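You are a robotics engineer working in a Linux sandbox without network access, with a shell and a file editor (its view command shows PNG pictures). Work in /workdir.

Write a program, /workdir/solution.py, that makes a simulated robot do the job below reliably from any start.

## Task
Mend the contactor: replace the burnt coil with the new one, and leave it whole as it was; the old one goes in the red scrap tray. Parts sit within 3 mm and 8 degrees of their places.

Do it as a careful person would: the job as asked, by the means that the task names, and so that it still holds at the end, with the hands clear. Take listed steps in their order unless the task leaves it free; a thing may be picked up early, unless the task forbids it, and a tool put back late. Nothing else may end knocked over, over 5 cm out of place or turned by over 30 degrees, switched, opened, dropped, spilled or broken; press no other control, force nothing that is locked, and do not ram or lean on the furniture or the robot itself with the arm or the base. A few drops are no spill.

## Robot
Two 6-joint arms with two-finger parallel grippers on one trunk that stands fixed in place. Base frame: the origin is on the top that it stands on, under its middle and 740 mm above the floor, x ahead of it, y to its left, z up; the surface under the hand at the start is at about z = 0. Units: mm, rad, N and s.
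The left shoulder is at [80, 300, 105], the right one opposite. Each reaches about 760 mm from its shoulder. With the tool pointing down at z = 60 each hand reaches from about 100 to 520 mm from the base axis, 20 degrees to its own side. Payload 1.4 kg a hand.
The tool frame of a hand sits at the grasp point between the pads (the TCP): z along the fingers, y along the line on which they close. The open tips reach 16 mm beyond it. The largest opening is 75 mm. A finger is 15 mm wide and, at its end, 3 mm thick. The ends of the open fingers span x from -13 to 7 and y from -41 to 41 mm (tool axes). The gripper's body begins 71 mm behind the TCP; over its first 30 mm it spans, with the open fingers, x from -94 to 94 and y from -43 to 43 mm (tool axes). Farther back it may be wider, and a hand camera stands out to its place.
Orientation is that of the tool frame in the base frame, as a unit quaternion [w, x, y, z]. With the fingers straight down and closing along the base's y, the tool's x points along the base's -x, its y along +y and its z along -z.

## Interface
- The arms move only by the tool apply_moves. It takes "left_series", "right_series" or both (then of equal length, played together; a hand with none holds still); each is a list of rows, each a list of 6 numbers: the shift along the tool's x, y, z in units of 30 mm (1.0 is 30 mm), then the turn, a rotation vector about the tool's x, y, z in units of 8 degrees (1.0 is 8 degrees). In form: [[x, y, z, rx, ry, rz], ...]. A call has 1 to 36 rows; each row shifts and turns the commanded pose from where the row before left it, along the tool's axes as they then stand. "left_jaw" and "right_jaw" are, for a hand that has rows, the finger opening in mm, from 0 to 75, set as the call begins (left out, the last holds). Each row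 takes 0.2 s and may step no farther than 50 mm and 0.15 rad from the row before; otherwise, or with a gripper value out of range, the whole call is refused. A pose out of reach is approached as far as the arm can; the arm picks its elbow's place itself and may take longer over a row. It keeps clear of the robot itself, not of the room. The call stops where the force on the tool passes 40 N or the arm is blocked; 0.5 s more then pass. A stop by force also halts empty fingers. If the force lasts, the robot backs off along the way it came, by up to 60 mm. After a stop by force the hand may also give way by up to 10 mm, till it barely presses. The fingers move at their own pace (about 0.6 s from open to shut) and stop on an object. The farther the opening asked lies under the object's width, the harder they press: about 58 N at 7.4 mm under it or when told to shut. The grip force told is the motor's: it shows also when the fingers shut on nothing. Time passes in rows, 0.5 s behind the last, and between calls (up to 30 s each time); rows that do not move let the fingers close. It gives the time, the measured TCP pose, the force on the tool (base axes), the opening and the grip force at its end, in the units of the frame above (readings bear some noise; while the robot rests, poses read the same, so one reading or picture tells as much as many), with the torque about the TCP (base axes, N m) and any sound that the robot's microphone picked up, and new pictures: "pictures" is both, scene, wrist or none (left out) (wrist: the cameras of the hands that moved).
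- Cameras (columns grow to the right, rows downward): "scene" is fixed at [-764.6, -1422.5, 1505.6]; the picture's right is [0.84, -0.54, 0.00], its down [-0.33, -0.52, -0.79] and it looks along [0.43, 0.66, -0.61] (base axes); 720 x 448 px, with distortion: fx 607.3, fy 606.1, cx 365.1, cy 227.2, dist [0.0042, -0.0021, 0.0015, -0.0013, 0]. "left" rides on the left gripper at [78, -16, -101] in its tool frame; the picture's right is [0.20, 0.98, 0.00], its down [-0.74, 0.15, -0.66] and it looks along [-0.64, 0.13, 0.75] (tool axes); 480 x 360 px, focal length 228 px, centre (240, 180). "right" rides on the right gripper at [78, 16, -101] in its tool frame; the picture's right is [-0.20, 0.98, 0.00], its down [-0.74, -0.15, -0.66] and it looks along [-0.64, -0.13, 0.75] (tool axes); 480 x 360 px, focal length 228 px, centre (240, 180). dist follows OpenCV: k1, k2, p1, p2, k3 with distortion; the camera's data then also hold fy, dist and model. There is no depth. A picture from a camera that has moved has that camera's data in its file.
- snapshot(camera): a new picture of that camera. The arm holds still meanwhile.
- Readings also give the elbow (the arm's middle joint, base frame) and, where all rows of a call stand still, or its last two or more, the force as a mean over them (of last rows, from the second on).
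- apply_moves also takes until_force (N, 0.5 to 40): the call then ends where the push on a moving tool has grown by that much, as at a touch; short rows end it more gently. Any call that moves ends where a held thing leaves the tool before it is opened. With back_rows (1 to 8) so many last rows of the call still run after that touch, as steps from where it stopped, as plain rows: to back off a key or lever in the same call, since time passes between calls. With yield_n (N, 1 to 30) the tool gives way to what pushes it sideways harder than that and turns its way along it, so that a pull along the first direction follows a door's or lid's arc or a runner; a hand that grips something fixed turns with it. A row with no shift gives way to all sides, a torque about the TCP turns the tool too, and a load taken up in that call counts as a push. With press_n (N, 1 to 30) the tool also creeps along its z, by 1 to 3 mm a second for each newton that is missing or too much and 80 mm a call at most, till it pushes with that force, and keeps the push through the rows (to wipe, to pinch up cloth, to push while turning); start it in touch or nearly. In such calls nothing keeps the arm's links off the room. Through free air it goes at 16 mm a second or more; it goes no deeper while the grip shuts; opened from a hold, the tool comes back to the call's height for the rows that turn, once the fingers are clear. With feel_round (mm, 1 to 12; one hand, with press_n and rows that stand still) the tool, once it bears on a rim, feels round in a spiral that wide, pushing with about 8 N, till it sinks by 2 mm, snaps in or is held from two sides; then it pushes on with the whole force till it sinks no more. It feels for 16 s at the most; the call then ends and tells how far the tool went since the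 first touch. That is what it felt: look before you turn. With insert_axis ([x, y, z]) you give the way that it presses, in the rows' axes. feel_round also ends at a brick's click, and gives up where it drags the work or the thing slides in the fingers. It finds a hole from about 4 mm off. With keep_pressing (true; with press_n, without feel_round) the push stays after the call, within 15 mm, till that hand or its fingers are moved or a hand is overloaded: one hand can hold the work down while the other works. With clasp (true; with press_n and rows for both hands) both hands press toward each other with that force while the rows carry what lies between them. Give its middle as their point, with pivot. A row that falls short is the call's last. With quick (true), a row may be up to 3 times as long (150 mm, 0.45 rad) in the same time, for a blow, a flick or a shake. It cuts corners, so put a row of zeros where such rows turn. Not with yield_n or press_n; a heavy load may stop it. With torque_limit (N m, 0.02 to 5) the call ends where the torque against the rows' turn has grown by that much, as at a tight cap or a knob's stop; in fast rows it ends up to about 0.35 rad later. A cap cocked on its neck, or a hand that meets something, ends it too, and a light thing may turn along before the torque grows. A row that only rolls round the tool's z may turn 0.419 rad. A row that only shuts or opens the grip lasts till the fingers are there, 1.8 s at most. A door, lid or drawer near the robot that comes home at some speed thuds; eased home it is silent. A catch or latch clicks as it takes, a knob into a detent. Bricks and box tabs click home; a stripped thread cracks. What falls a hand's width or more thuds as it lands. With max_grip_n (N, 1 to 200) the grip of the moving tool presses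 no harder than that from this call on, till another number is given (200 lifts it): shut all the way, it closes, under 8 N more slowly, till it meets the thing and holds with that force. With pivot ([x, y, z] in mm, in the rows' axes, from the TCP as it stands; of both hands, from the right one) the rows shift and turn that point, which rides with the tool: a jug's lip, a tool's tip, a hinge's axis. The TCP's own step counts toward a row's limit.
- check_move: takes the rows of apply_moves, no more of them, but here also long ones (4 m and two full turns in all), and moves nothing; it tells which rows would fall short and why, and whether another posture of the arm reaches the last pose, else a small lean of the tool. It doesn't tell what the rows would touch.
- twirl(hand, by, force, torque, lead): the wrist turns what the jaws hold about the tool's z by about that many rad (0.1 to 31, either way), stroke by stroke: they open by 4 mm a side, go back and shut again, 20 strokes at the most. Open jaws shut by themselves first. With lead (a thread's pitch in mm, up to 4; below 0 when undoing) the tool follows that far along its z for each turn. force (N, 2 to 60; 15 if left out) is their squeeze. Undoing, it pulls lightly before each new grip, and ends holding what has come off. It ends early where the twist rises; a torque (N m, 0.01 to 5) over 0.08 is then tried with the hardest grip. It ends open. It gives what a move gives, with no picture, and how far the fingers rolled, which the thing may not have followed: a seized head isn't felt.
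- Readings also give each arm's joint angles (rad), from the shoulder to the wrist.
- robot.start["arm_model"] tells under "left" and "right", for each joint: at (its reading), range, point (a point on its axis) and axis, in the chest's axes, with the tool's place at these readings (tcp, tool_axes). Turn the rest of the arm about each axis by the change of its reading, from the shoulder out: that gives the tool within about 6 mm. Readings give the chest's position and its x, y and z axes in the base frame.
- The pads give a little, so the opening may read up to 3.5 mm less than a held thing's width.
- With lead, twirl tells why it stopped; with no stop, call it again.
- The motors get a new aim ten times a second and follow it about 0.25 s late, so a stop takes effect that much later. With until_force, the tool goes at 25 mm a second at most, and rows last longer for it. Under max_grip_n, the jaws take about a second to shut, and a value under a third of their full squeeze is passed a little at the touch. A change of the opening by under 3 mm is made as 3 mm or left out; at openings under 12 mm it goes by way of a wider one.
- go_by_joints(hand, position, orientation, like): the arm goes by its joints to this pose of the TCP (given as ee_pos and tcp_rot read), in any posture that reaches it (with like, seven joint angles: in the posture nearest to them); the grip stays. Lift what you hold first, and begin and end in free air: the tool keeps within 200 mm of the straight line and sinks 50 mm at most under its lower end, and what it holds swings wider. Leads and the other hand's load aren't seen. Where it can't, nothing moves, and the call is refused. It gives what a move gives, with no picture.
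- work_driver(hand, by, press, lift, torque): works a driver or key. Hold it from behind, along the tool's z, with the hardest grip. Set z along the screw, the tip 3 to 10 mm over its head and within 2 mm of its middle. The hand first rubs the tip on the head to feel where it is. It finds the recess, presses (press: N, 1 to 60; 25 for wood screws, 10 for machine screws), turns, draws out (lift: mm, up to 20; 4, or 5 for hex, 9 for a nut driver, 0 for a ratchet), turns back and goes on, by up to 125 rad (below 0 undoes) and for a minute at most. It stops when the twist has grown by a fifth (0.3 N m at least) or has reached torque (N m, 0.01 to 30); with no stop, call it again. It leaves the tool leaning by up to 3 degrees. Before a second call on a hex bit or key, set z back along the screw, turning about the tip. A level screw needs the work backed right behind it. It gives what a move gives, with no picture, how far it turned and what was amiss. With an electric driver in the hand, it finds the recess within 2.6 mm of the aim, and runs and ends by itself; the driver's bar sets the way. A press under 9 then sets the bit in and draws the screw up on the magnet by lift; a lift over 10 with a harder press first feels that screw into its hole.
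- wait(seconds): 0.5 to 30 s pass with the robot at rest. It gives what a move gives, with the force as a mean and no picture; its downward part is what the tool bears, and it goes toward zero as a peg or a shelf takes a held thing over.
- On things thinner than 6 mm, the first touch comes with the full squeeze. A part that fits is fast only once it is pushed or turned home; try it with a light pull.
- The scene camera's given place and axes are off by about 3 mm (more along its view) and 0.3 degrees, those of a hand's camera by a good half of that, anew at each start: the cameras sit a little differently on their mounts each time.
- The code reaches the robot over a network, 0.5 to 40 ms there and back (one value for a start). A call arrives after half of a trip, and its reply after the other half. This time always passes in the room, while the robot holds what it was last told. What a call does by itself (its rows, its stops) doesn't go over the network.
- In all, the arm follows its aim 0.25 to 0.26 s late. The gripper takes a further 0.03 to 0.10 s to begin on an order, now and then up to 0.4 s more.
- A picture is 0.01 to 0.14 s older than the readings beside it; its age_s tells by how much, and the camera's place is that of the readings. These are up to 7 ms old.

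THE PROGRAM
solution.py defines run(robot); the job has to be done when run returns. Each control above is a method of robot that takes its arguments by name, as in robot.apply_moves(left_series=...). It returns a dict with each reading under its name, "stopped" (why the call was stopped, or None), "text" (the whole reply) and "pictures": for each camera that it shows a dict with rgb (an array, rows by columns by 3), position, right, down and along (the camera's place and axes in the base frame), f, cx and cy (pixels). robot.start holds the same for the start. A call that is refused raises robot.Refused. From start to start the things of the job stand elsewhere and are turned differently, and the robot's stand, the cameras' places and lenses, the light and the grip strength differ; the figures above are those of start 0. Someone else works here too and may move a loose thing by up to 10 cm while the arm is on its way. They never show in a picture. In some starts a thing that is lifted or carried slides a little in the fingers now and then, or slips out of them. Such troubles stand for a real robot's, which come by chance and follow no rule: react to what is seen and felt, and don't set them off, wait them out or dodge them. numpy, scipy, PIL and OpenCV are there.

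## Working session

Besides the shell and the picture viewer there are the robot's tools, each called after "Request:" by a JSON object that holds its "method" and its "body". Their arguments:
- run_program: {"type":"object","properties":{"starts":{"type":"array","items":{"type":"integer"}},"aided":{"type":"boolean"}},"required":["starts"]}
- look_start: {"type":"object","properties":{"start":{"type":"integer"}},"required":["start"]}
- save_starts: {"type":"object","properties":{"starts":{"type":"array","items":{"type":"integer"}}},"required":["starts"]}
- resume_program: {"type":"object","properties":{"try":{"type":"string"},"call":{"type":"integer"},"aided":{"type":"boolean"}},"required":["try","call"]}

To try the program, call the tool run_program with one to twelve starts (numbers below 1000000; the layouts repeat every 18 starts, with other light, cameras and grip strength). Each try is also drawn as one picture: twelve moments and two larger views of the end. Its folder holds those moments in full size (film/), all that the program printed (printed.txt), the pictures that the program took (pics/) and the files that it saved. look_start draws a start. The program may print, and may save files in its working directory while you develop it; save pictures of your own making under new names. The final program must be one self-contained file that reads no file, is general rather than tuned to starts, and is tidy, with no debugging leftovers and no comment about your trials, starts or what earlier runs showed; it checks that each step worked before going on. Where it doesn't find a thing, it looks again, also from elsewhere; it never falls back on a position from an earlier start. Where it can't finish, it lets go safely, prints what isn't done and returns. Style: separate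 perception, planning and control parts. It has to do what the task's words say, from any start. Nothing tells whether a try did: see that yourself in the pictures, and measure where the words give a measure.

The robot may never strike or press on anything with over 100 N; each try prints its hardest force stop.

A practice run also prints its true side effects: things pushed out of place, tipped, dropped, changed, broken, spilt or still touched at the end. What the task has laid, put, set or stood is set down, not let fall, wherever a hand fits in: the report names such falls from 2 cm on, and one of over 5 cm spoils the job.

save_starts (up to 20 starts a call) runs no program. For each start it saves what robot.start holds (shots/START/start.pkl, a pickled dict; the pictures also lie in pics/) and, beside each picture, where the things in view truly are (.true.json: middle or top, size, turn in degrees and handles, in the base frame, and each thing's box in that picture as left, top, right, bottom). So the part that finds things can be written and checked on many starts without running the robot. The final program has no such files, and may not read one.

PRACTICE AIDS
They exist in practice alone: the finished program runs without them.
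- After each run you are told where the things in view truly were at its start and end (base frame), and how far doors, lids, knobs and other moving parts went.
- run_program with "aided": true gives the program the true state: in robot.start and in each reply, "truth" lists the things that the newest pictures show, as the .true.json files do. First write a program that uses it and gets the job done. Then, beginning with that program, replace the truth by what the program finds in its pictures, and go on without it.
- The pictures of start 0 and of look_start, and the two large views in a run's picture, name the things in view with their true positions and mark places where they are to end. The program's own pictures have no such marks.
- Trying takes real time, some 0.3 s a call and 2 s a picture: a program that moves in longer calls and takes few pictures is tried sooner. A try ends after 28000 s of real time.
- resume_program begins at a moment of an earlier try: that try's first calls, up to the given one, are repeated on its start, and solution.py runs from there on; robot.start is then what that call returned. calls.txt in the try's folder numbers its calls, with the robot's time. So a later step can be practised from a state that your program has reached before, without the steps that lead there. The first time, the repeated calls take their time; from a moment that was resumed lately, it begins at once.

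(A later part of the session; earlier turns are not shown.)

```bash
cd /workdir && sed -n 1,400p src/2_perception.py
```

```text
# =============================================================================
# Perception
# =============================================================================

def tone(rgb):
    """Colours as brightness and two hues, on a log scale where lighting only adds."""
    level = np.log(np.asarray(rgb, np.float32) + 15)
    red, green, blue = np.moveaxis(level, -1, 0)
    return np.stack([level.mean(-1), red - green, blue - green], -1)


def bell(values, mean, spread):
    """A normal density, but for a constant factor."""
    spread = np.asarray(spread, np.float32)
    return np.exp(-.5 * (((values - mean) / spread) ** 2).sum(-1)) / spread.prod()


TONES = tone([colour for colour, _, _ in MATERIALS.values()])
TONE_SPREADS = np.array([(light, hue, hue) for _, light, hue in MATERIALS.values()], np.float32)
GLARE = np.array([.45 if name in GLOSSY else .1 for name in MATERIALS], np.float32)[:, None, None]


class Match(namedtuple('Match', 'pose quality information support')):
    """Where a model fits, the share of its edges that the picture shows there, the inverse
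    covariance of a twist about its centre, and the number of edge points that were used."""

    def proof(self):
        """The quality, which counts the less the fewer points bear it out."""
        return self.quality * self.support / (self.support + 30)


def reported_camera(picture):
    return pose_from_axes([picture[k] for k in ('right', 'down', 'along')], picture['position'])


def scatter(turn, shift, axes=np.eye(3)):
    """The covariance of a twist with these spreads about and along some axes."""
    frame = np.kron(np.eye(2), axes)
    spread = np.r_[np.broadcast_to(turn, 3), np.broadcast_to(shift, 3)]
    return frame @ np.diag(spread ** 2.) @ frame.T


def about(centre):
    """The matrix that restates a twist about the origin as one about a centre."""
    return np.block([[np.eye(3), np.zeros((3, 3))], [np.cross(centre, np.eye(3)), np.eye(3)]])


def entries(eye, rays, body):
    """For each solid of a body and each ray: at how many ray lengths it enters, or inf."""
    eye = apply(inv(body.pose), eye).astype(np.float32)
    planes = body.shape.planes.transpose(1, 0, 2)
    height = np.float32(body.slack) - planes[..., :3] @ eye - planes[..., 3]
    slope = planes[..., :3] @ (rays @ body.pose[:3, :3]).astype(np.float32).T
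    reach = height[..., None] / np.where(np.abs(slope) < 1e-9, np.float32(1e-9), slope)
    enter = np.where(slope < 0, reach, 0).max(0)
    leave = np.where(slope >= 0, reach, np.inf).min(0)
    return np.where(enter < leave, enter, np.inf)


def cast(eye, rays, bodies):
    """Depth and material of what rays meet of some bodies: inf and the bench if nothing."""
    depths = np.vstack([np.full(len(rays), np.inf)]
                       + [entries(eye, rays, body._replace(slack=0)) for body in bodies])
    materials = np.concatenate([[BENCH]] + [body.shape.materials for body in bodies])
    return depths.min(0), materials[depths.argmin(0)]


class View:
    """A picture, the pose of its camera, and the robot's parts that may block it."""

    def __init__(self, picture, camera, blockers, doubt=np.zeros((6, 6))):
        self.camera, self.eye, self.blockers = camera, camera[:3, 3], blockers
        self.doubt = doubt      # covariance of the camera's pose, as a twist about the origin
        self.anchored = False   # whether that pose has been corrected by this very picture
        self.focal = np.array([picture['f'], picture.get('fy', picture['f'])])
        self.middle = np.array([picture['cx'], picture['cy']]) - .5
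        self.size = np.array(picture['rgb'].shape[1::-1])
        image = np.asarray(picture['rgb'], np.float32)
        if picture.get('dist') is not None:
            lens = np.r_[np.c_[np.diag(self.focal), self.middle], [[0, 0, 1]]]
            image = cv2.undistort(image, lens, np.array(picture['dist'], float))
        self.image = cv2.GaussianBlur(image, (0, 0), .6)

    def doubt_at(self, point):
        """How far off a thing at a point may seem, for the camera's pose not being known."""
        return about(point) @ self.doubt @ about(point).T

    def project(self, points):
        """Pixels and depths of points."""
        local = (points - self.eye) @ self.camera[:3, :3]
        pixels = local[..., :2] / np.maximum(local[..., 2:], 1) * self.focal + self.middle
        return pixels, local[..., 2]

    def rays(self, pixels):
        plane = (pixels - self.middle) / self.focal
        return np.c_[plane, np.ones(len(plane))] @ self.camera[:3, :3].T

    def inside(self, pixels):
        return ((pixels > 2) & (pixels < self.size - 3)).all(-1)

    def colours(self, pixels):
        where = pixels.astype(np.float32)
        return cv2.remap(self.image, where[..., 0], where[..., 1], cv2.INTER_CUBIC,
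                         borderMode=cv2.BORDER_REPLICATE).clip(0)

    def sees(self, points, others):
        """Which points lie in the picture with nothing in front of them."""
        pixels, depth = self.project(points)
        seen = (depth > 20) & self.inside(pixels)
        for body in [*others, *self.blockers]:
            seen[seen] = (entries(self.eye, points[seen] - self.eye, body) >= 1).all(0)
        return seen

    def paint(self, rate):
        """A picture of values that are worked out from the rays of every fourth pixel."""
        pixels = np.mgrid[2:self.size[0]:4, 2:self.size[1]:4].T
        values = np.float32(rate(self.rays(pixels.reshape(-1, 2)))).T.reshape(*pixels.shape[:2], -1)
        return cv2.resize(values, tuple(self.size), interpolation=cv2.INTER_NEAREST)

    def blocked(self, others):
        """A mask of the pixels that the robot or some other bodies cover."""
        return self.paint(lambda rays: sum(np.isfinite(entries(self.eye, rays, body)).any(0)
                                           for body in [*others, *self.blockers])) > 0

    def lighting(self):
        """The picture's brightness and colour cast, told by how the bench looks in it."""
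        pixels = np.mgrid[2:self.size[0]:4, 2:self.size[1]:4].T.reshape(-1, 2)
        rays = self.rays(pixels)
        ground = self.eye + rays * self.eye[2] / np.maximum(-rays[:, 2:], 1e-3)
        near = (np.abs(ground[:, :2] - (250, 0)) < (300, 500)).all(1)
        tones = tone(self.image[pixels[near, 1], pixels[near, 0]]) - TONES[BENCH]
        tint = np.zeros(3)
        for spread in ((.5, .08, .1), (.4, .05, .07), (.3, .04, .05)):
            weight = np.exp(-.5 * (((tones - tint) / spread) ** 2).sum(1))
            tint = weight @ tones / (weight.sum() + 10)
        return tint.astype(np.float32)

    @cached_property
    def odds(self):
        """Per material and pixel, the log odds that the pixel shows that material."""
        tones = tone(self.image) - self.lighting()
        tones[self.image.min(2) > 240, 1:] = 0
        density = np.array([bell(tones, mean, spread) for mean, spread in zip(TONES, TONE_SPREADS)])
        for name, colour in SHEEN.items():
            density[list(MATERIALS).index(name)] += .4 * bell(tones, tone(colour), (.2, .11, .15))
        return np.log((1 - GLARE) * density / (.5 * density[BENCH] + 3) + GLARE).clip(max=2.5)


def edge_points(view, shape, frame, others):
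    """Points on a model's visible edges, with normals, weights and the materials beside them."""
    ends = apply(frame, shape.edges)
    span = np.linalg.norm(np.diff(view.project(ends)[0], axis=1)[:, 0], axis=1)
    counts = np.clip(np.round((span - 1.5) / 2.5), 0, 150).astype(int)
    edge = np.repeat(np.arange(len(ends)), counts)
    rank = np.arange(len(edge)) - np.repeat(np.cumsum(counts) - counts, counts)
    along = ends[edge, 1] - ends[edge, 0]
    points = ends[edge, 0] + along * ((rank + .8) / (counts[edge] + .6))[:, None]
    seen = view.sees(points, [Body(shape, frame, -.25), *others])
    points, along, edge = points[seen], along[seen], edge[seen]
    pixels = view.project(points)[0]
    tangents = view.project(points + .01 * along)[0] - pixels
    normals = tangents[:, ::-1] * (-1, 1) / np.linalg.norm(tangents, axis=1, keepdims=True)

    # Edges that run side by side in the picture blur together, and those that coincide count once.
    pairs = cKDTree(pixels).query_pairs(2.8, output_type='ndarray')
    i, j = np.r_[pairs, pairs[:, ::-1]].T
    gap = np.abs(((pixels[i] - pixels[j]) * normals[i]).sum(1))
    near = (edge[i] != edge[j]) & (np.abs((normals[i] * normals[j]).sum(1)) > .9) & (gap < 2.2)
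    weights = 1 / (1 + np.bincount(i[near], minlength=len(points)) / 2)
    weights[i[near & (gap > .4)]] /= 2

    beside = np.r_[pixels - 1.3 * normals, pixels + 1.3 * normals]
    sides = cast(view.eye, view.rays(beside), [Body(shape, frame), *others, *view.blockers])[1]
    return points, normals, weights, sides.reshape(2, -1)


def edge_evidence(view, pixels, normals, sides, reach):
    """Offsets along the normals at which the picture has an edge, and how well each one fits."""
    steps = np.arange(-reach - 2, reach + 2.01, .5)
    across = pixels[:, None] + steps[:, None] * normals[:, None]
    tangents = (normals[:, ::-1] * (1, -1))[:, None]
    profile = sum(view.colours(across + k * tangents) for k in (-1.2, 0, 1.2)) / 3
    slope = np.linalg.norm(profile[:, 4:-2] - profile[:, 2:-4], axis=2)
    before, peak, after = slope[:, :-2], slope[:, 1:-1], slope[:, 2:]
    bend = np.minimum(before - 2 * peak + after, -1e-6)
    offsets = steps[4:-4] + np.clip(.25 * (before - after) / bend, -.3, .3)
    strength = ((peak >= after) & (peak > before)) * peak ** 2 / (peak ** 2 + 64)

    tones = tone(profile)
    jump = tones[:, 7:-1] - tones[:, 1:-7]
    expected = (TONES[sides[1]] - TONES[sides[0]])[:, None]
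    spread = np.hypot(*TONE_SPREADS[sides])[:, None] * (1, .8, .8) + .15 * np.abs(expected)
    jump, expected = jump / spread, expected / spread
    scale = np.clip((jump * expected).sum(2) / ((expected ** 2).sum(2) + 1e-6), .6, 1.2)
    likeness = np.exp(-.5 * ((jump - scale[..., None] * expected) ** 2).sum(2))
    unknown_ground = np.where((sides == BENCH).any(0), .2, .05)[:, None]
    return offsets, strength * np.minimum(1, unknown_ground + 1.5 * likeness)


def fit(view, shape, guess, doubt, others=(), reaches=(4, 2.5, 1.5), twist=np.zeros(6)):
    """Pull a model from a guess, known with some doubt, onto the picture's edges."""
    centre, prior = apply(guess, shape.centre), inv(doubt)
    for reach in reaches:
        frame = twisted(guess, twist, centre)
        points, normals, weights, sides = edge_points(view, shape, frame, others)
        if len(points) < 10:
            return Match(guess, 0., np.zeros((6, 6)), 0.)
        model, pixels = apply(inv(frame), points), view.project(points)[0]
        offsets, evidence = edge_evidence(view, pixels, normals, sides, reach)
        for blur in reach * np.array([.5, .45, .4, .3, .25, .25]):
            points = apply(twisted(guess, twist, centre), model)
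            moved, depth = view.project(points)
            misses = offsets - ((moved - pixels) * normals).sum(1, keepdims=True)
            votes = evidence * np.exp(-.5 * (misses / blur) ** 2)
            best = np.arange(len(points)), votes.argmax(1)
            trust = weights * votes[best] * evidence[best] / (votes.sum(1) + .15)
            trust /= (2.5 * blur) ** 2
            slope = np.c_[normals * view.focal, -(normals * (moved - view.middle)).sum(1)]
            slope = slope / depth[:, None] @ view.camera[:3, :3].T
            jacobian = np.c_[np.cross(points - centre - twist[3:], slope), slope]
            information = jacobian.T @ (jacobian * trust[:, None])
            step = np.linalg.solve(information + prior,
                                   jacobian.T @ (trust * misses[best]) - prior @ twist)
            twist = np.r_[rotvec(rot(step[:3]) @ rot(twist[:3])), twist[3:] + step[3:]]
    shown = (evidence * np.exp(-.5 * (misses / .7) ** 2)).max(1)
    return Match(twisted(guess, twist, centre), weights @ shown / weights.sum(),
                 information, weights.sum())


def track(view, shape, guess, doubt, others=(), tries=8):
    """Fit a model from its guessed pose and from some poses round it, and keep the best."""
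    twists = np.random.default_rng(0).multivariate_normal(np.zeros(6), doubt, tries)
    matches = [fit(view, shape, guess, doubt, others, twist=twist)
               for twist in [np.zeros(6), *twists]]
    centre = apply(guess, shape.centre)

    def merit(match):
        twist = twist_between(guess, match.pose, centre)
        return match.quality - .004 * twist @ np.linalg.solve(doubt, twist)

    return max(matches, key=merit)


def fit_jointly(views, shape, guess, doubt, others):
    """Fit a model to one view after the other, each of which adds to what is known of its pose."""
    matches = []
    for view in views:
        centre = apply(guess, shape.centre)
        seeming = doubt + view.doubt_at(centre)
        match = fit(view, shape, guess, seeming, others, (6, 4, 2.5, 1.5))
        twist = doubt @ np.linalg.solve(seeming, twist_between(guess, match.pose, centre))
        noise = 2 * inv(match.information + inv(scatter(10, 3000)))
        guess, doubt = twisted(guess, twist, centre), doubt - doubt @ inv(seeming + noise) @ doubt
        matches.append(match)
    support = np.array([match.support for match in matches])
    quality = support @ [match.quality for match in matches] / (support.sum() + 1e-6)
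    return matches[-1]._replace(quality=quality, support=support.sum())


SIGHTS = Rotation.random(600, 0).as_matrix()   # frames whose z are directions from all round


@lru_cache
def aspects(shape):
    """For each of the sights, points with their materials: 120 on a shape, and 40 just round it."""
    cells, found = np.argwhere(np.ones((26, 26))), []
    for sight in SIGHTS:
        outline = (shape.corners - shape.centre) @ sight[:, :2]
        spots = outline.min(0) + (cells / cells.max() * 1.2 - .1) * np.ptp(outline, axis=0)
        eye = shape.centre + 3000 * sight[:, 2]
        rays = shape.centre + spots @ sight[:, :2].T - eye
        depth, materials = cast(eye, rays, [Body(shape)])
        hit = np.isfinite(depth)
        gap, nearest = cKDTree(cells[hit]).query(cells)
        materials[~hit] = np.bincount(materials[hit]).argmax()
        chosen = [np.flatnonzero(mask)[np.linspace(0, mask.sum() - 1, count).astype(int)]
                  for mask, count in ((hit, 120), ((gap > 1.1) & (gap < 3), 40))]
        found.append(np.c_[eye + rays * depth[hit][nearest, None], materials][np.r_[*chosen]])
    return np.float32(found)[..., :3], np.int16(found)[..., 3]


class ColourMatcher:
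    """Rates poses of a model by the colours that one view has there.

    Other bodies are masked out, but for the ground: those on which the thing may lie."""

    def __init__(self, view, shape, others, ground):
        self.view, self.shape = view, shape
        depth, behind = view.paint(lambda rays: cast(view.eye, rays, ground)).transpose(2, 0, 1)
        explained = np.take_along_axis(view.odds, behind.astype(int)[None], 0).clip(0)
        odds = (view.odds - explained * (behind != BENCH)) * ~view.blocked(others)
        self.odds, self.depth = np.pad(odds, ((0, 0), (1, 1), (1, 1))), np.pad(depth, 1)

    def rate(self, frames):
        """The mean log odds of the model's colours at some poses, less those just round it."""
        if len(frames) > 2000:
            return np.concatenate([self.rate(half) for half in np.array_split(frames, 2)])
        towards = (self.view.eye - apply(frames, self.shape.centre[None])) @ frames[:, :3, :3]
        sight = (towards[:, 0] @ SIGHTS[:, :, 2].T).argmax(1)
        points, materials = (values[sight] for values in aspects(self.shape))
        pixels, depth = self.view.project(apply(frames, points))
        column, row = np.moveaxis(np.clip(pixels + 1.5, 0, self.view.size + 1).astype(int), 2, 0)
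        odds = self.odds[materials, row, column] * (depth > 1) * (depth < self.depth[row, column] + 5)
        return odds[:, :120].mean(1) - odds[:, 120:].clip(0).mean(1) / 2


class Terrain:
    """The heights of the bench and of some bodies on it."""

    def __init__(self, bodies):
        self.heights = np.zeros((1200, 1200), np.float32)
        solids = [apply(body.pose, solid) for body in bodies for solid in body.shape.solids]
        for solid in sorted(solids, key=lambda solid: solid[:, 2].max()):
            cv2.fillConvexPoly(self.heights, cv2.convexHull(self._cells(solid)), solid[:, 2].max())

    @staticmethod
    def _cells(points):
        return (points[..., :2] / 1.5 + 600.5).clip(0, 1199).astype(np.int32)

    def settle(self, shape, frames):
        """The poses in which a shape comes to rest if it is lowered from some poses and let tip."""
        if len(frames) > 2000:
            return np.concatenate([self.settle(shape, half) for half in np.array_split(frames, 2)])
        turns, middles = frames[:, :3, :3].copy(), apply(frames, shape.mass_centre[None])
        todo = np.arange(len(frames))
        for step in (0, .25, .2, .2, .15, .1, .07, .05, .03, .02, .01, .005, 0):
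            arms = (shape.skin - shape.mass_centre) @ turns[todo].transpose(0, 2, 1)
            column, row = np.moveaxis(self._cells(middles[todo] + arms), 2, 0)
            needs = self.heights[row, column] - arms[..., 2]
            level, give = needs.max(1, keepdims=True), 6 * step + .03
            load = np.exp((needs - level) / give)[..., None]
            load, arms = load / load.sum(1, keepdims=True), arms[..., :2]
            prop = (load * arms).sum(1, keepdims=True)
            stiffness = (load * (arms - prop)).transpose(0, 2, 1) @ (arms - prop) / give
            lean = np.linalg.solve(stiffness + np.eye(2), prop.transpose(0, 2, 1))[..., 0]
            lean *= np.minimum(1, step / (np.linalg.norm(lean, axis=1, keepdims=True) + 1e-9))
            turns[todo] = rot(np.c_[lean[:, 1], -lean[:, 0], 0 * level]) @ turns[todo]
            moved, middles[todo, :, 2] = np.abs(middles[todo, :, 2] - level)[:, 0], level
            todo = todo if len(todo) < len(frames) or step else todo[moved > .5]
            if not len(todo):
                break
        return pose(turns, middles[:, 0] - turns @ shape.mass_centre)


def grid(step, reach):
    """Level shifts on a square grid, up to so many steps each way."""
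    line = np.arange(-reach, reach + 1) * step
    return np.array([(x, y, 0) for x in line for y in line])


def turns(degrees):
    """Upright poses over the origin, at some headings."""
    return upright(yaw=np.radians(degrees))


def strewn(middle, radius, stances=np.eye(4)[None], yaw=0, swing=np.pi):
    """Some stances, strewn all over a disc, at headings that lie within a swing of a yaw."""
    count = int(np.clip(radius ** 2 / 5, 300 + 300 * swing, 12000) * np.sqrt(len(stances)))
    area, bearing, turn = np.random.default_rng(0).random((3, count))
    x, y = radius * np.sqrt(area) * [np.cos(2 * np.pi * bearing), np.sin(2 * np.pi * bearing)]
    places = upright(middle[0] + x, middle[1] + y, 0, yaw + swing * (2 * turn - 1))
    return places @ np.resize(stances, places.shape)


class Sighting(namedtuple('Sighting', 'score match')):
    """A place where a model fits, with the scores of its colours and of its edges."""

    @property
    def merit(self):
        return min(self.score, 2.5) + 6 * self.match.proof()


class Search:
    """Looks for a model in some views: first by its colours, then by its edges.

    If a ground is given, the thing may lie anyhow on those bodies or on the bench."""

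    # How a thing may be off a pose that it was tried in: the spreads of its turn and of its shift.
    ON_THE_BENCH = scatter((.006, .006, .12), (12, 12, 1.5))
    PERCHED = scatter((.1, .1, .12), (6, 6, 4))

    def __init__(self, views, shape, others, ground=()):
        self.views, self.shape, self.bodies = views, shape, [*others, *ground]
        self.matchers = [ColourMatcher(view, shape, others, ground) for view in views]
        self.terrain = Terrain(ground) if ground else None
        self.step, self.swing = min(shape.size / 12, 15), 15 / shape.size   # of a small variation
        self.random = np.random.default_rng(0)

    def _rate(self, frames):
        return sum(matcher.rate(frames) for matcher in self.matchers)

    def _settle(self, frames):
        return self.terrain.settle(self.shape, frames) if self.terrain else frames

    def _shaken(self, frames, count, spread):
        """Variants of each of some poses. The first variant is the pose itself."""
        x, y, yaw = spread * self.random.normal(size=(3, count, 1)) * (np.arange(count) > 0)[:, None]
        middles = apply(frames, self.shape.centre[None])[:, 0].T
```

```bash
cd /workdir && sed -n 400,760p src/2_perception.py
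```

```text
        middles = apply(frames, self.shape.centre[None])[:, 0].T
        places = upright(middles[0] + self.step * x, middles[1] + self.step * y, 0, self.swing * yaw)
        return self._settle((places @ upright(*-middles[:2]) @ frames).reshape(-1, 4, 4))

    def _leaders(self, frames, count):
        """The best of some poses: no two alike, and not all in one place."""
        scores, chosen = self._rate(frames), []
        middles, axes = apply(frames, self.shape.centre[None])[:, 0], frames[:, :3, :3]
        for _ in range(count):
            best = scores.argmax()
            apart, agree = np.linalg.norm(middles - middles[best], axis=1), (axes * axes[best]).sum(1)
            scores[apart < self.shape.size] -= .5 / count
            scores[(apart < 2.4 * self.step) & (agree[:, 2] > .9)
                   & (np.abs(agree[:, 0]) > np.cos(2 * self.swing))] = -np.inf
            chosen.append(frames[best])
        return np.array(chosen)

    def breed(self, seeds, count):
        """The poses in which the colours fit best, bred from some seeds."""
        frames = self._leaders(self._settle(seeds), 3 * count)
        for spread in (1, .6, .3):
            trials = self._shaken(frames, 30, spread)
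            best = self._rate(trials).reshape(30, -1).argmax(0)
            frames = trials.reshape(30, -1, 4, 4)[best, np.arange(len(frames))]
        return self._leaders(frames, count)

    def _sightings(self, score, frame):
        """A lying thing is fitted to all views jointly; for a standing one, any view will do."""
        flat = any(np.abs((frame - stance)[2] * (15, 15, 15, 1)).max() < .7
                   for stance in self.shape.stances) if self.terrain else True
        doubt = self.ON_THE_BENCH if flat else self.PERCHED
        return [Sighting(score, fit_jointly(views, self.shape, frame, doubt, self.bodies))
                for views in ([self.views] if self.terrain else [[view] for view in self.views])]

    def locate(self, seeds, hints=(), known=None):
        """The best sighting. Hints are poses that are tried as they are, and so is the known pose,
        whose side up gets the benefit of the doubt."""
        def merit(sighting):
            return sighting.merit + .4 * (known is not None and lie_alike(known, sighting.match.pose))

        frames = np.array([*self.breed(seeds, 14 if self.terrain else 7), *hints,
                           *([] if known is None else [known])])
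        found = [Sighting(-9, Match(np.eye(4), 0, None, 0))]
        for score, frame in zip(self._rate(frames), frames):
            found += self._sightings(score, frame) if score > -.5 else []
        best = max(found, key=merit)
        for frame in self._shaken(best.match.pose[None], 8, 1) if best.merit > 0 else ():
            found += self._sightings(best.score, frame if self.terrain else levelled(frame))
        return max(found, key=merit)


def recognise(view, shape, guess, doubt, others):
    """Fit a standing model from a guess. Unless that is sure, search all round for a better fit."""
    centre, wide = apply(guess, shape.centre), doubt + scatter(.02, 8)
    best = track(view, shape, guess, doubt, others, 2)
    blur = np.sqrt(np.trace(doubt[3:, 3:])) * view.focal[0] / max(view.project(centre)[1], 90)
    if best.quality > .7 and blur < 5:
        return best

    def merit(match):
        twist = twist_between(guess, match.pose, centre)
        near, far = (twist @ np.linalg.solve(spread, twist) for spread in (doubt, wide))
        return (match.quality - .4) * match.support - min(near, 8) - far

    seeds = strewn(centre, 45, yaw=heading(guess), swing=.1)
    for start in [guess, *Search([view], shape, others).breed(seeds, 4)]:
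        best = max(best, fit(view, shape, start, wide, others, (10, 7, 4, 2.5, 1.5)), key=merit)
    for _ in range(4):
        last = best
        for shift in np.r_[5 * np.eye(3), -5 * np.eye(3), [(12, 0, 0), (-12, 0, 0)]]:
            best = max(best, fit(view, shape, last.pose @ upright(*shift), wide, others), key=merit)
        if best.quality < last.quality + .02:
            break
    return best


class Calibration:
    """A Kalman filter for the contactor's place and the errors of the joints and cameras.

    The contactor is fixed to the bench, so each picture of it tells where that camera is."""

    CONTACTOR = slice(0, 3)
    CAMERA = {'scene': slice(3, 9), 'left': slice(9, 15), 'right': slice(15, 21)}
    ARM = {'left': slice(21, 27), 'right': slice(27, 33)}

    def __init__(self):
        mount, arm = [.004] * 3 + [1.5] * 3, [.022, .012, .016, .025, .03, .045]
        spreads = [.2, 30, 30] + [.006] * 3 + [4] * 3 + 2 * mount + 2 * arm
        self.state, self.covariance = np.zeros(33), np.diag(np.square(spreads))

    @property
    def contactor(self):
        yaw, x, y = self.state[self.CONTACTOR]
        return upright(x, y, 0, yaw)

    def put_contactor(self, frame):
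        self.state[self.CONTACTOR] = heading(frame), *frame[:2, 3]

    def joint_errors(self, side):
        return self.state[self.ARM[side]]

    def loosen(self, side, travel):
        """Play and sag change the joints' errors, the more the farther they have turned."""
        index = np.r_[self.ARM[side]]
        self.covariance[index, index] += (.001 + .003 * np.minimum(travel / .1, 1)) ** 2

    def camera(self, name, nominal, arm=None):
        """A camera's true pose, and the twist about the origin that each unknown gives it."""
        effect, frame = np.zeros((6, 33)), nominal
        if arm is not None:
            tool, points, axes = arm
            effect[:, self.ARM[name]] = np.c_[axes, np.cross(points, axes)].T
            frame = tool @ nominal
        effect[:, self.CAMERA[name]] = about(-frame[:3, 3]) @ np.kron(np.eye(2), frame[:3, :3])
        return frame @ twisted(np.eye(4), self.state[self.CAMERA[name]], np.zeros(3)), effect

    def seeming(self, effect, centre):
        """The twist about a centre by which each unknown seems to move the contactor."""
        jacobian = -about(centre) @ effect
        jacobian[2:5, self.CONTACTOR] += np.eye(3)
        return jacobian

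    def update(self, jacobian, twist, match):
        """Take in that the contactor was seen off its place. Tells whether that is believable."""
        noise = inv(match.information + inv(scatter(1, 300))) * 1.3 / match.quality ** 3
        noise += scatter(.0008, .12)
        expected = jacobian @ self.covariance @ jacobian.T + noise
        if twist @ np.linalg.solve(expected, twist) > 300 * match.quality ** 3 + match.support / 20:
            return False
        gain = self.covariance @ jacobian.T @ inv(expected)
        self.state += gain @ twist
        self.covariance -= gain @ expected @ gain.T
        return True


class World:
    """What is where, as far as the pictures have shown.

    A part is seated in the contactor, loose at a known pose, lost since some pose, or in a hand."""

    def __init__(self):
        self.calibration = Calibration()
        self.contactor_found = False
        self.seated = ('burnt coil', *MENDED[1:])
        self.loose, self.lost = {}, {}
        self.tumbled = set()   # things that were lost sight of, and may lie any way up since
        self.shunned = []      # places on the bench that turned out not to be free

    def seat(self, name):
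        return raised(self.calibration.contactor, PARTS[name].seat)

    def pose(self, name):
        return self.seat(name) if name in self.seated else self.loose[name]

    def forget(self, name):
        self.seated = tuple(part for part in self.seated if part != name)
        self.loose.pop(name, None)
        self.lost.pop(name, None)

    def lose(self, name, last):
        self.forget(name)
        self.lost[name] = last
        self.tumbled |= {name} & set(PARTS)

    def put(self, name, frame):
        """Note a loose thing's pose. It looks the same turned half round: the nearer way counts."""
        last = self.loose.get(name, self.lost.get(name, frame))
        self.forget(name)
        self.loose[name] = max(frame, frame @ upright(yaw=np.pi),
                               key=lambda way: np.sum(way[:3, :3] * last[:3, :3]))

    def contactor(self, but=None):
        seated = tuple(part for part in self.seated if part != but)
        return Body(contactor_shape(seated), self.calibration.contactor, .8)

    def body(self, name):
        if name == 'contactor':
            return self.contactor()
        return Body(SHAPES[name], self.loose[name], 8 if name == 'leaflet' else 2)

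    def bodies(self, *but):
        """All known things, but for the named ones."""
        bodies = [self.body(name) for name in self.loose if name not in but]
        if self.contactor_found and 'contactor' not in but:
            bodies.append(self.contactor(*set(but) & set(self.seated)))
        return bodies

    def holders(self):
        """The known things that a part may be in or on."""
        return ['contactor'] + ['scrap tray'] * ('scrap tray' in self.loose)

    def place_of(self, name, frame=None):
        """What a part is in, over or against: the 'contactor', the 'scrap tray' or the 'bench'."""
        points = apply(self.pose(name) if frame is None else frame,
                       lattice(SHAPES[name].low, SHAPES[name].high, 15))
        for place in self.holders():
            shape, frame, _ = self.body(place)
            if (np.abs(apply(inv(frame), points)[:, :2]) < shape.high[:2] + 3).all(1).any():
                return place
        return 'bench'

    def astray(self, name):
        """Whether a loose part lies anyhow, rather than standing upright on the bare bench."""
        return name in PARTS and name in self.loose and (
            slant(self.loose[name]) > .12 or self.loose[name][2, 3] > 12
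            or self.place_of(name) != 'bench')

    def over_seat(self, name):
        """Whether a part is upright in its seat, or right over it."""
        local = inv(self.seat(name)) @ self.pose(name)
        return abs(local[0, 0]) > .99 and local[2, 2] > .99 and np.abs(local[:2, 3]).max() < 4

    def in_tray(self, name):
        if name not in self.loose or 'scrap tray' not in self.loose:
            return False
        local = inv(self.loose['scrap tray']) @ self.loose[name]
        return bool((np.abs(apply(local, SHAPES[name].centre)) < (62, 47, 34)).all())


class Eyes:
    """Takes pictures and keeps the world up to date with them."""

    def __init__(self, robot, world, hands):
        self.robot, self.world, self.hands = robot, world, hands
        self.calibration = world.calibration
        self.witnesses = {}   # for a part that has fallen, the last views of it where it lies now

    def picture(self, name):
        return self.robot.snapshot(camera=name)['pictures'][name]

    def view(self, name, picture=None):
        """A camera's view, its pose corrected by the contactor wherever that shows."""
        picture = picture or self.picture(name)
        view, effect = self._view(name, picture)
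        if self.world.contactor_found and self._calibrate(view, effect):
            view, _ = self._view(name, picture)
            view.anchored = True
        return view

    def _view(self, name, picture):
        own = self.hands.get(name)
        if own is None:
            camera, effect = self.calibration.camera(name, reported_camera(picture))
        else:
            camera, effect = self.calibration.camera(name, own.mount, own.arm.chain(own.joints))
        blockers = [Body(MAST), Body(FEET, slack=-3)]
        for hand in self.hands.values():
            blockers += hand.bodies(2)[1:] if hand is own else hand.bodies(4)
        view = View(picture, camera, blockers, effect @ self.calibration.covariance @ effect.T)
        return view, effect

    def _calibrate(self, view, effect):
        body, others = self.world.contactor(), self.world.bodies('contactor')
        centre = apply(body.pose, body.shape.centre)
        jacobian = self.calibration.seeming(effect, centre)
        doubt = jacobian @ self.calibration.covariance @ jacobian.T + scatter(.003, .7)
        match = recognise(view, body.shape, body.pose, 2 * doubt, others)
        return (match.quality > .48 and match.support > 50 and self.calibration.update(
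            jacobian, twist_between(body.pose, match.pose, centre), match))

    # ---- finding things. Each method tells whether the thing shows, and notes where it is.

    def find_contactor(self, views):
        search = Search(views, self.world.contactor().shape, self.world.bodies())
        score, match = search.locate(strewn((270, 0), 380, swing=np.pi / 2))
        if score > .4 and match.quality > .45:
            self.calibration.put_contactor(match.pose)
            self.world.contactor_found = True
        return self.world.contactor_found

    def find_leaflet(self, views):
        score, match = Search(views, SHAPES['leaflet'], ()).locate(strewn((480, 0), 330, swing=1.1))
        if score > .5 and match.quality > .4:
            self.world.loose['leaflet'] = match.pose
        return 'leaflet' in self.world.loose

    def _accept(self, name, sighting, least):
        if sighting.merit > least and sighting.match.quality > .3:
            self.world.put(name, sighting.match.pose)
            return True
        return False

    def find_standing(self, name, views, middle, *radii, least=2.4):
        """Look within some distances of a point for a thing that stands on the bench."""
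        search, known = Search(views, SHAPES[name], self.world.bodies(name)), self.world.loose.get(name)
        found = [search.locate(strewn(middle, radius), known=known) for radius in radii]
        return self._accept(name, max(found, key=lambda sighting: sighting.merit), least)

    def find_fallen(self, name, views, middle, radius, least=3.4):
        """Look round a point for a part that may lie any way up, also on or in other things."""
        world, shape, hints = self.world, SHAPES[name], []
        if np.linalg.norm((world.seat(name)[:3, 3] - middle)[:2]) < radius + 10:
            hints = [raised(world.seat(name), height) for height in (0, 7, 14, 25)]
        stances = [stance for stance in shape.stances if stance[2, :2].sum() >= 0]
        leaflet = [world.body(thing) for thing in {'leaflet'} & set(world.loose)]
        ground = [body._replace(slack=0) for body in world.bodies(name, 'leaflet')]
        search, seeds = Search(views, shape, leaflet, ground), strewn(middle, radius, np.array(stances))
        if not self._accept(name, search.locate(seeds, hints, world.loose.get(name)), least):
            return False
        self.witnesses[name] = views[-2:]
        return True

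    def find_again(self, name, view):
        """Look for a loose thing where it was, and as far round as it may have been moved."""
        middle = apply(self.world.loose[name], SHAPES[name].centre)
        if name not in self.world.tumbled and not self.world.astray(name):
            return self.find_standing(name, [view], middle, 25, 160, least=3)
        earlier = self.witnesses.pop(name, [])
        return (earlier and self.find_fallen(name, [*earlier, view], middle, 20)
                or self.find_fallen(name, [view], middle, 20, 2.8))

    # ---- close looks

    def refine(self, name, view):
        """Correct the pose of a loose part that has only just been seen."""
        known = self.world.loose[name]
        turn = .04 if self.world.astray(name) else (.006, .006, .04)
        doubt = scatter(turn, 2.5) + view.doubt_at(known[:3, 3]) / 4
        match = track(view, SHAPES[name], known, doubt, self.world.bodies(name))
        if match.quality > .35 and match.support > 50:
            self.world.put(name, match.pose)

    def sits(self, name, view):
        """Whether a part shows in its seat. A picture tells least along the line of sight."""
        seat, shape = self.world.seat(name), SHAPES[name]
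        match = track(view, shape, seat, scatter(.03, 2), self.world.bodies(name))
        centre = apply(seat, shape.centre)
        turn, shift = np.split(twist_between(seat, match.pose, centre), 2)
        sight = (centre - view.eye) / np.linalg.norm(centre - view.eye)
        return (match.quality > .3 and np.linalg.norm(turn) < .1
                and np.linalg.norm(shift - .5 * (shift @ sight) * sight) < 3.3)

    def measure_held(self, hand, view):
        """Update where the held part is in the fingers. Tells whether it shows there."""
        shape, tool, others = SHAPES[hand.load], hand.pose, self.world.bodies()
        firm = scatter((.008, .012, .008), (1.2, 1.2, 1), tool[:3, :3])
        loose = scatter((.012, .05, .012), (2.5, 1.5, 2.5), tool[:3, :3])
        view.blockers = [body for body in view.blockers if body.shape is not shape]
        match = track(view, shape, tool @ hand.gripped_at, firm, others, 4)
        slides = [track(view, shape, hand.held_pose, loose, others)]
        if slides[0].quality < .5:
            down = backed(tool, -1)[:3, 3] - tool[:3, 3]
            slides += [fit(view, shape, twisted(hand.held_pose, np.r_[turn * tool[:3, 1], slide * down],
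                                                tool[:3, 3]), loose, others)
                       for slide in range(0, 28, 3) for turn in (-.3, -.15, 0, .15, .3)]
        slid = max(slides, key=lambda m: m.quality)
        if slid.quality > max(match.quality + .1, .28):
            match, hand.gripped_at = slid, inv(tool) @ slid.pose
        if match.quality > .28:
            hand.load_pose = inv(tool) @ match.pose
        view.blockers.append(Body(shape, hand.held_pose, 3))
        return match.quality > .28

    def bare(self, view, name, frame):
        """Whether the bench is bare where a part is to stand and round it, as far as that shows."""
        shape = SHAPES[name]
        points = apply(frame, lattice(shape.low - 15, shape.high + 15, 7)) * (1, 1, 0)
        pixels = view.project(points[view.sees(points, self.world.bodies())])[0]
        column, row = pixels.round().astype(int).T
        return (view.odds[BENCH, row, column] < -1.8).sum() < .12 * len(pixels) + 20
```

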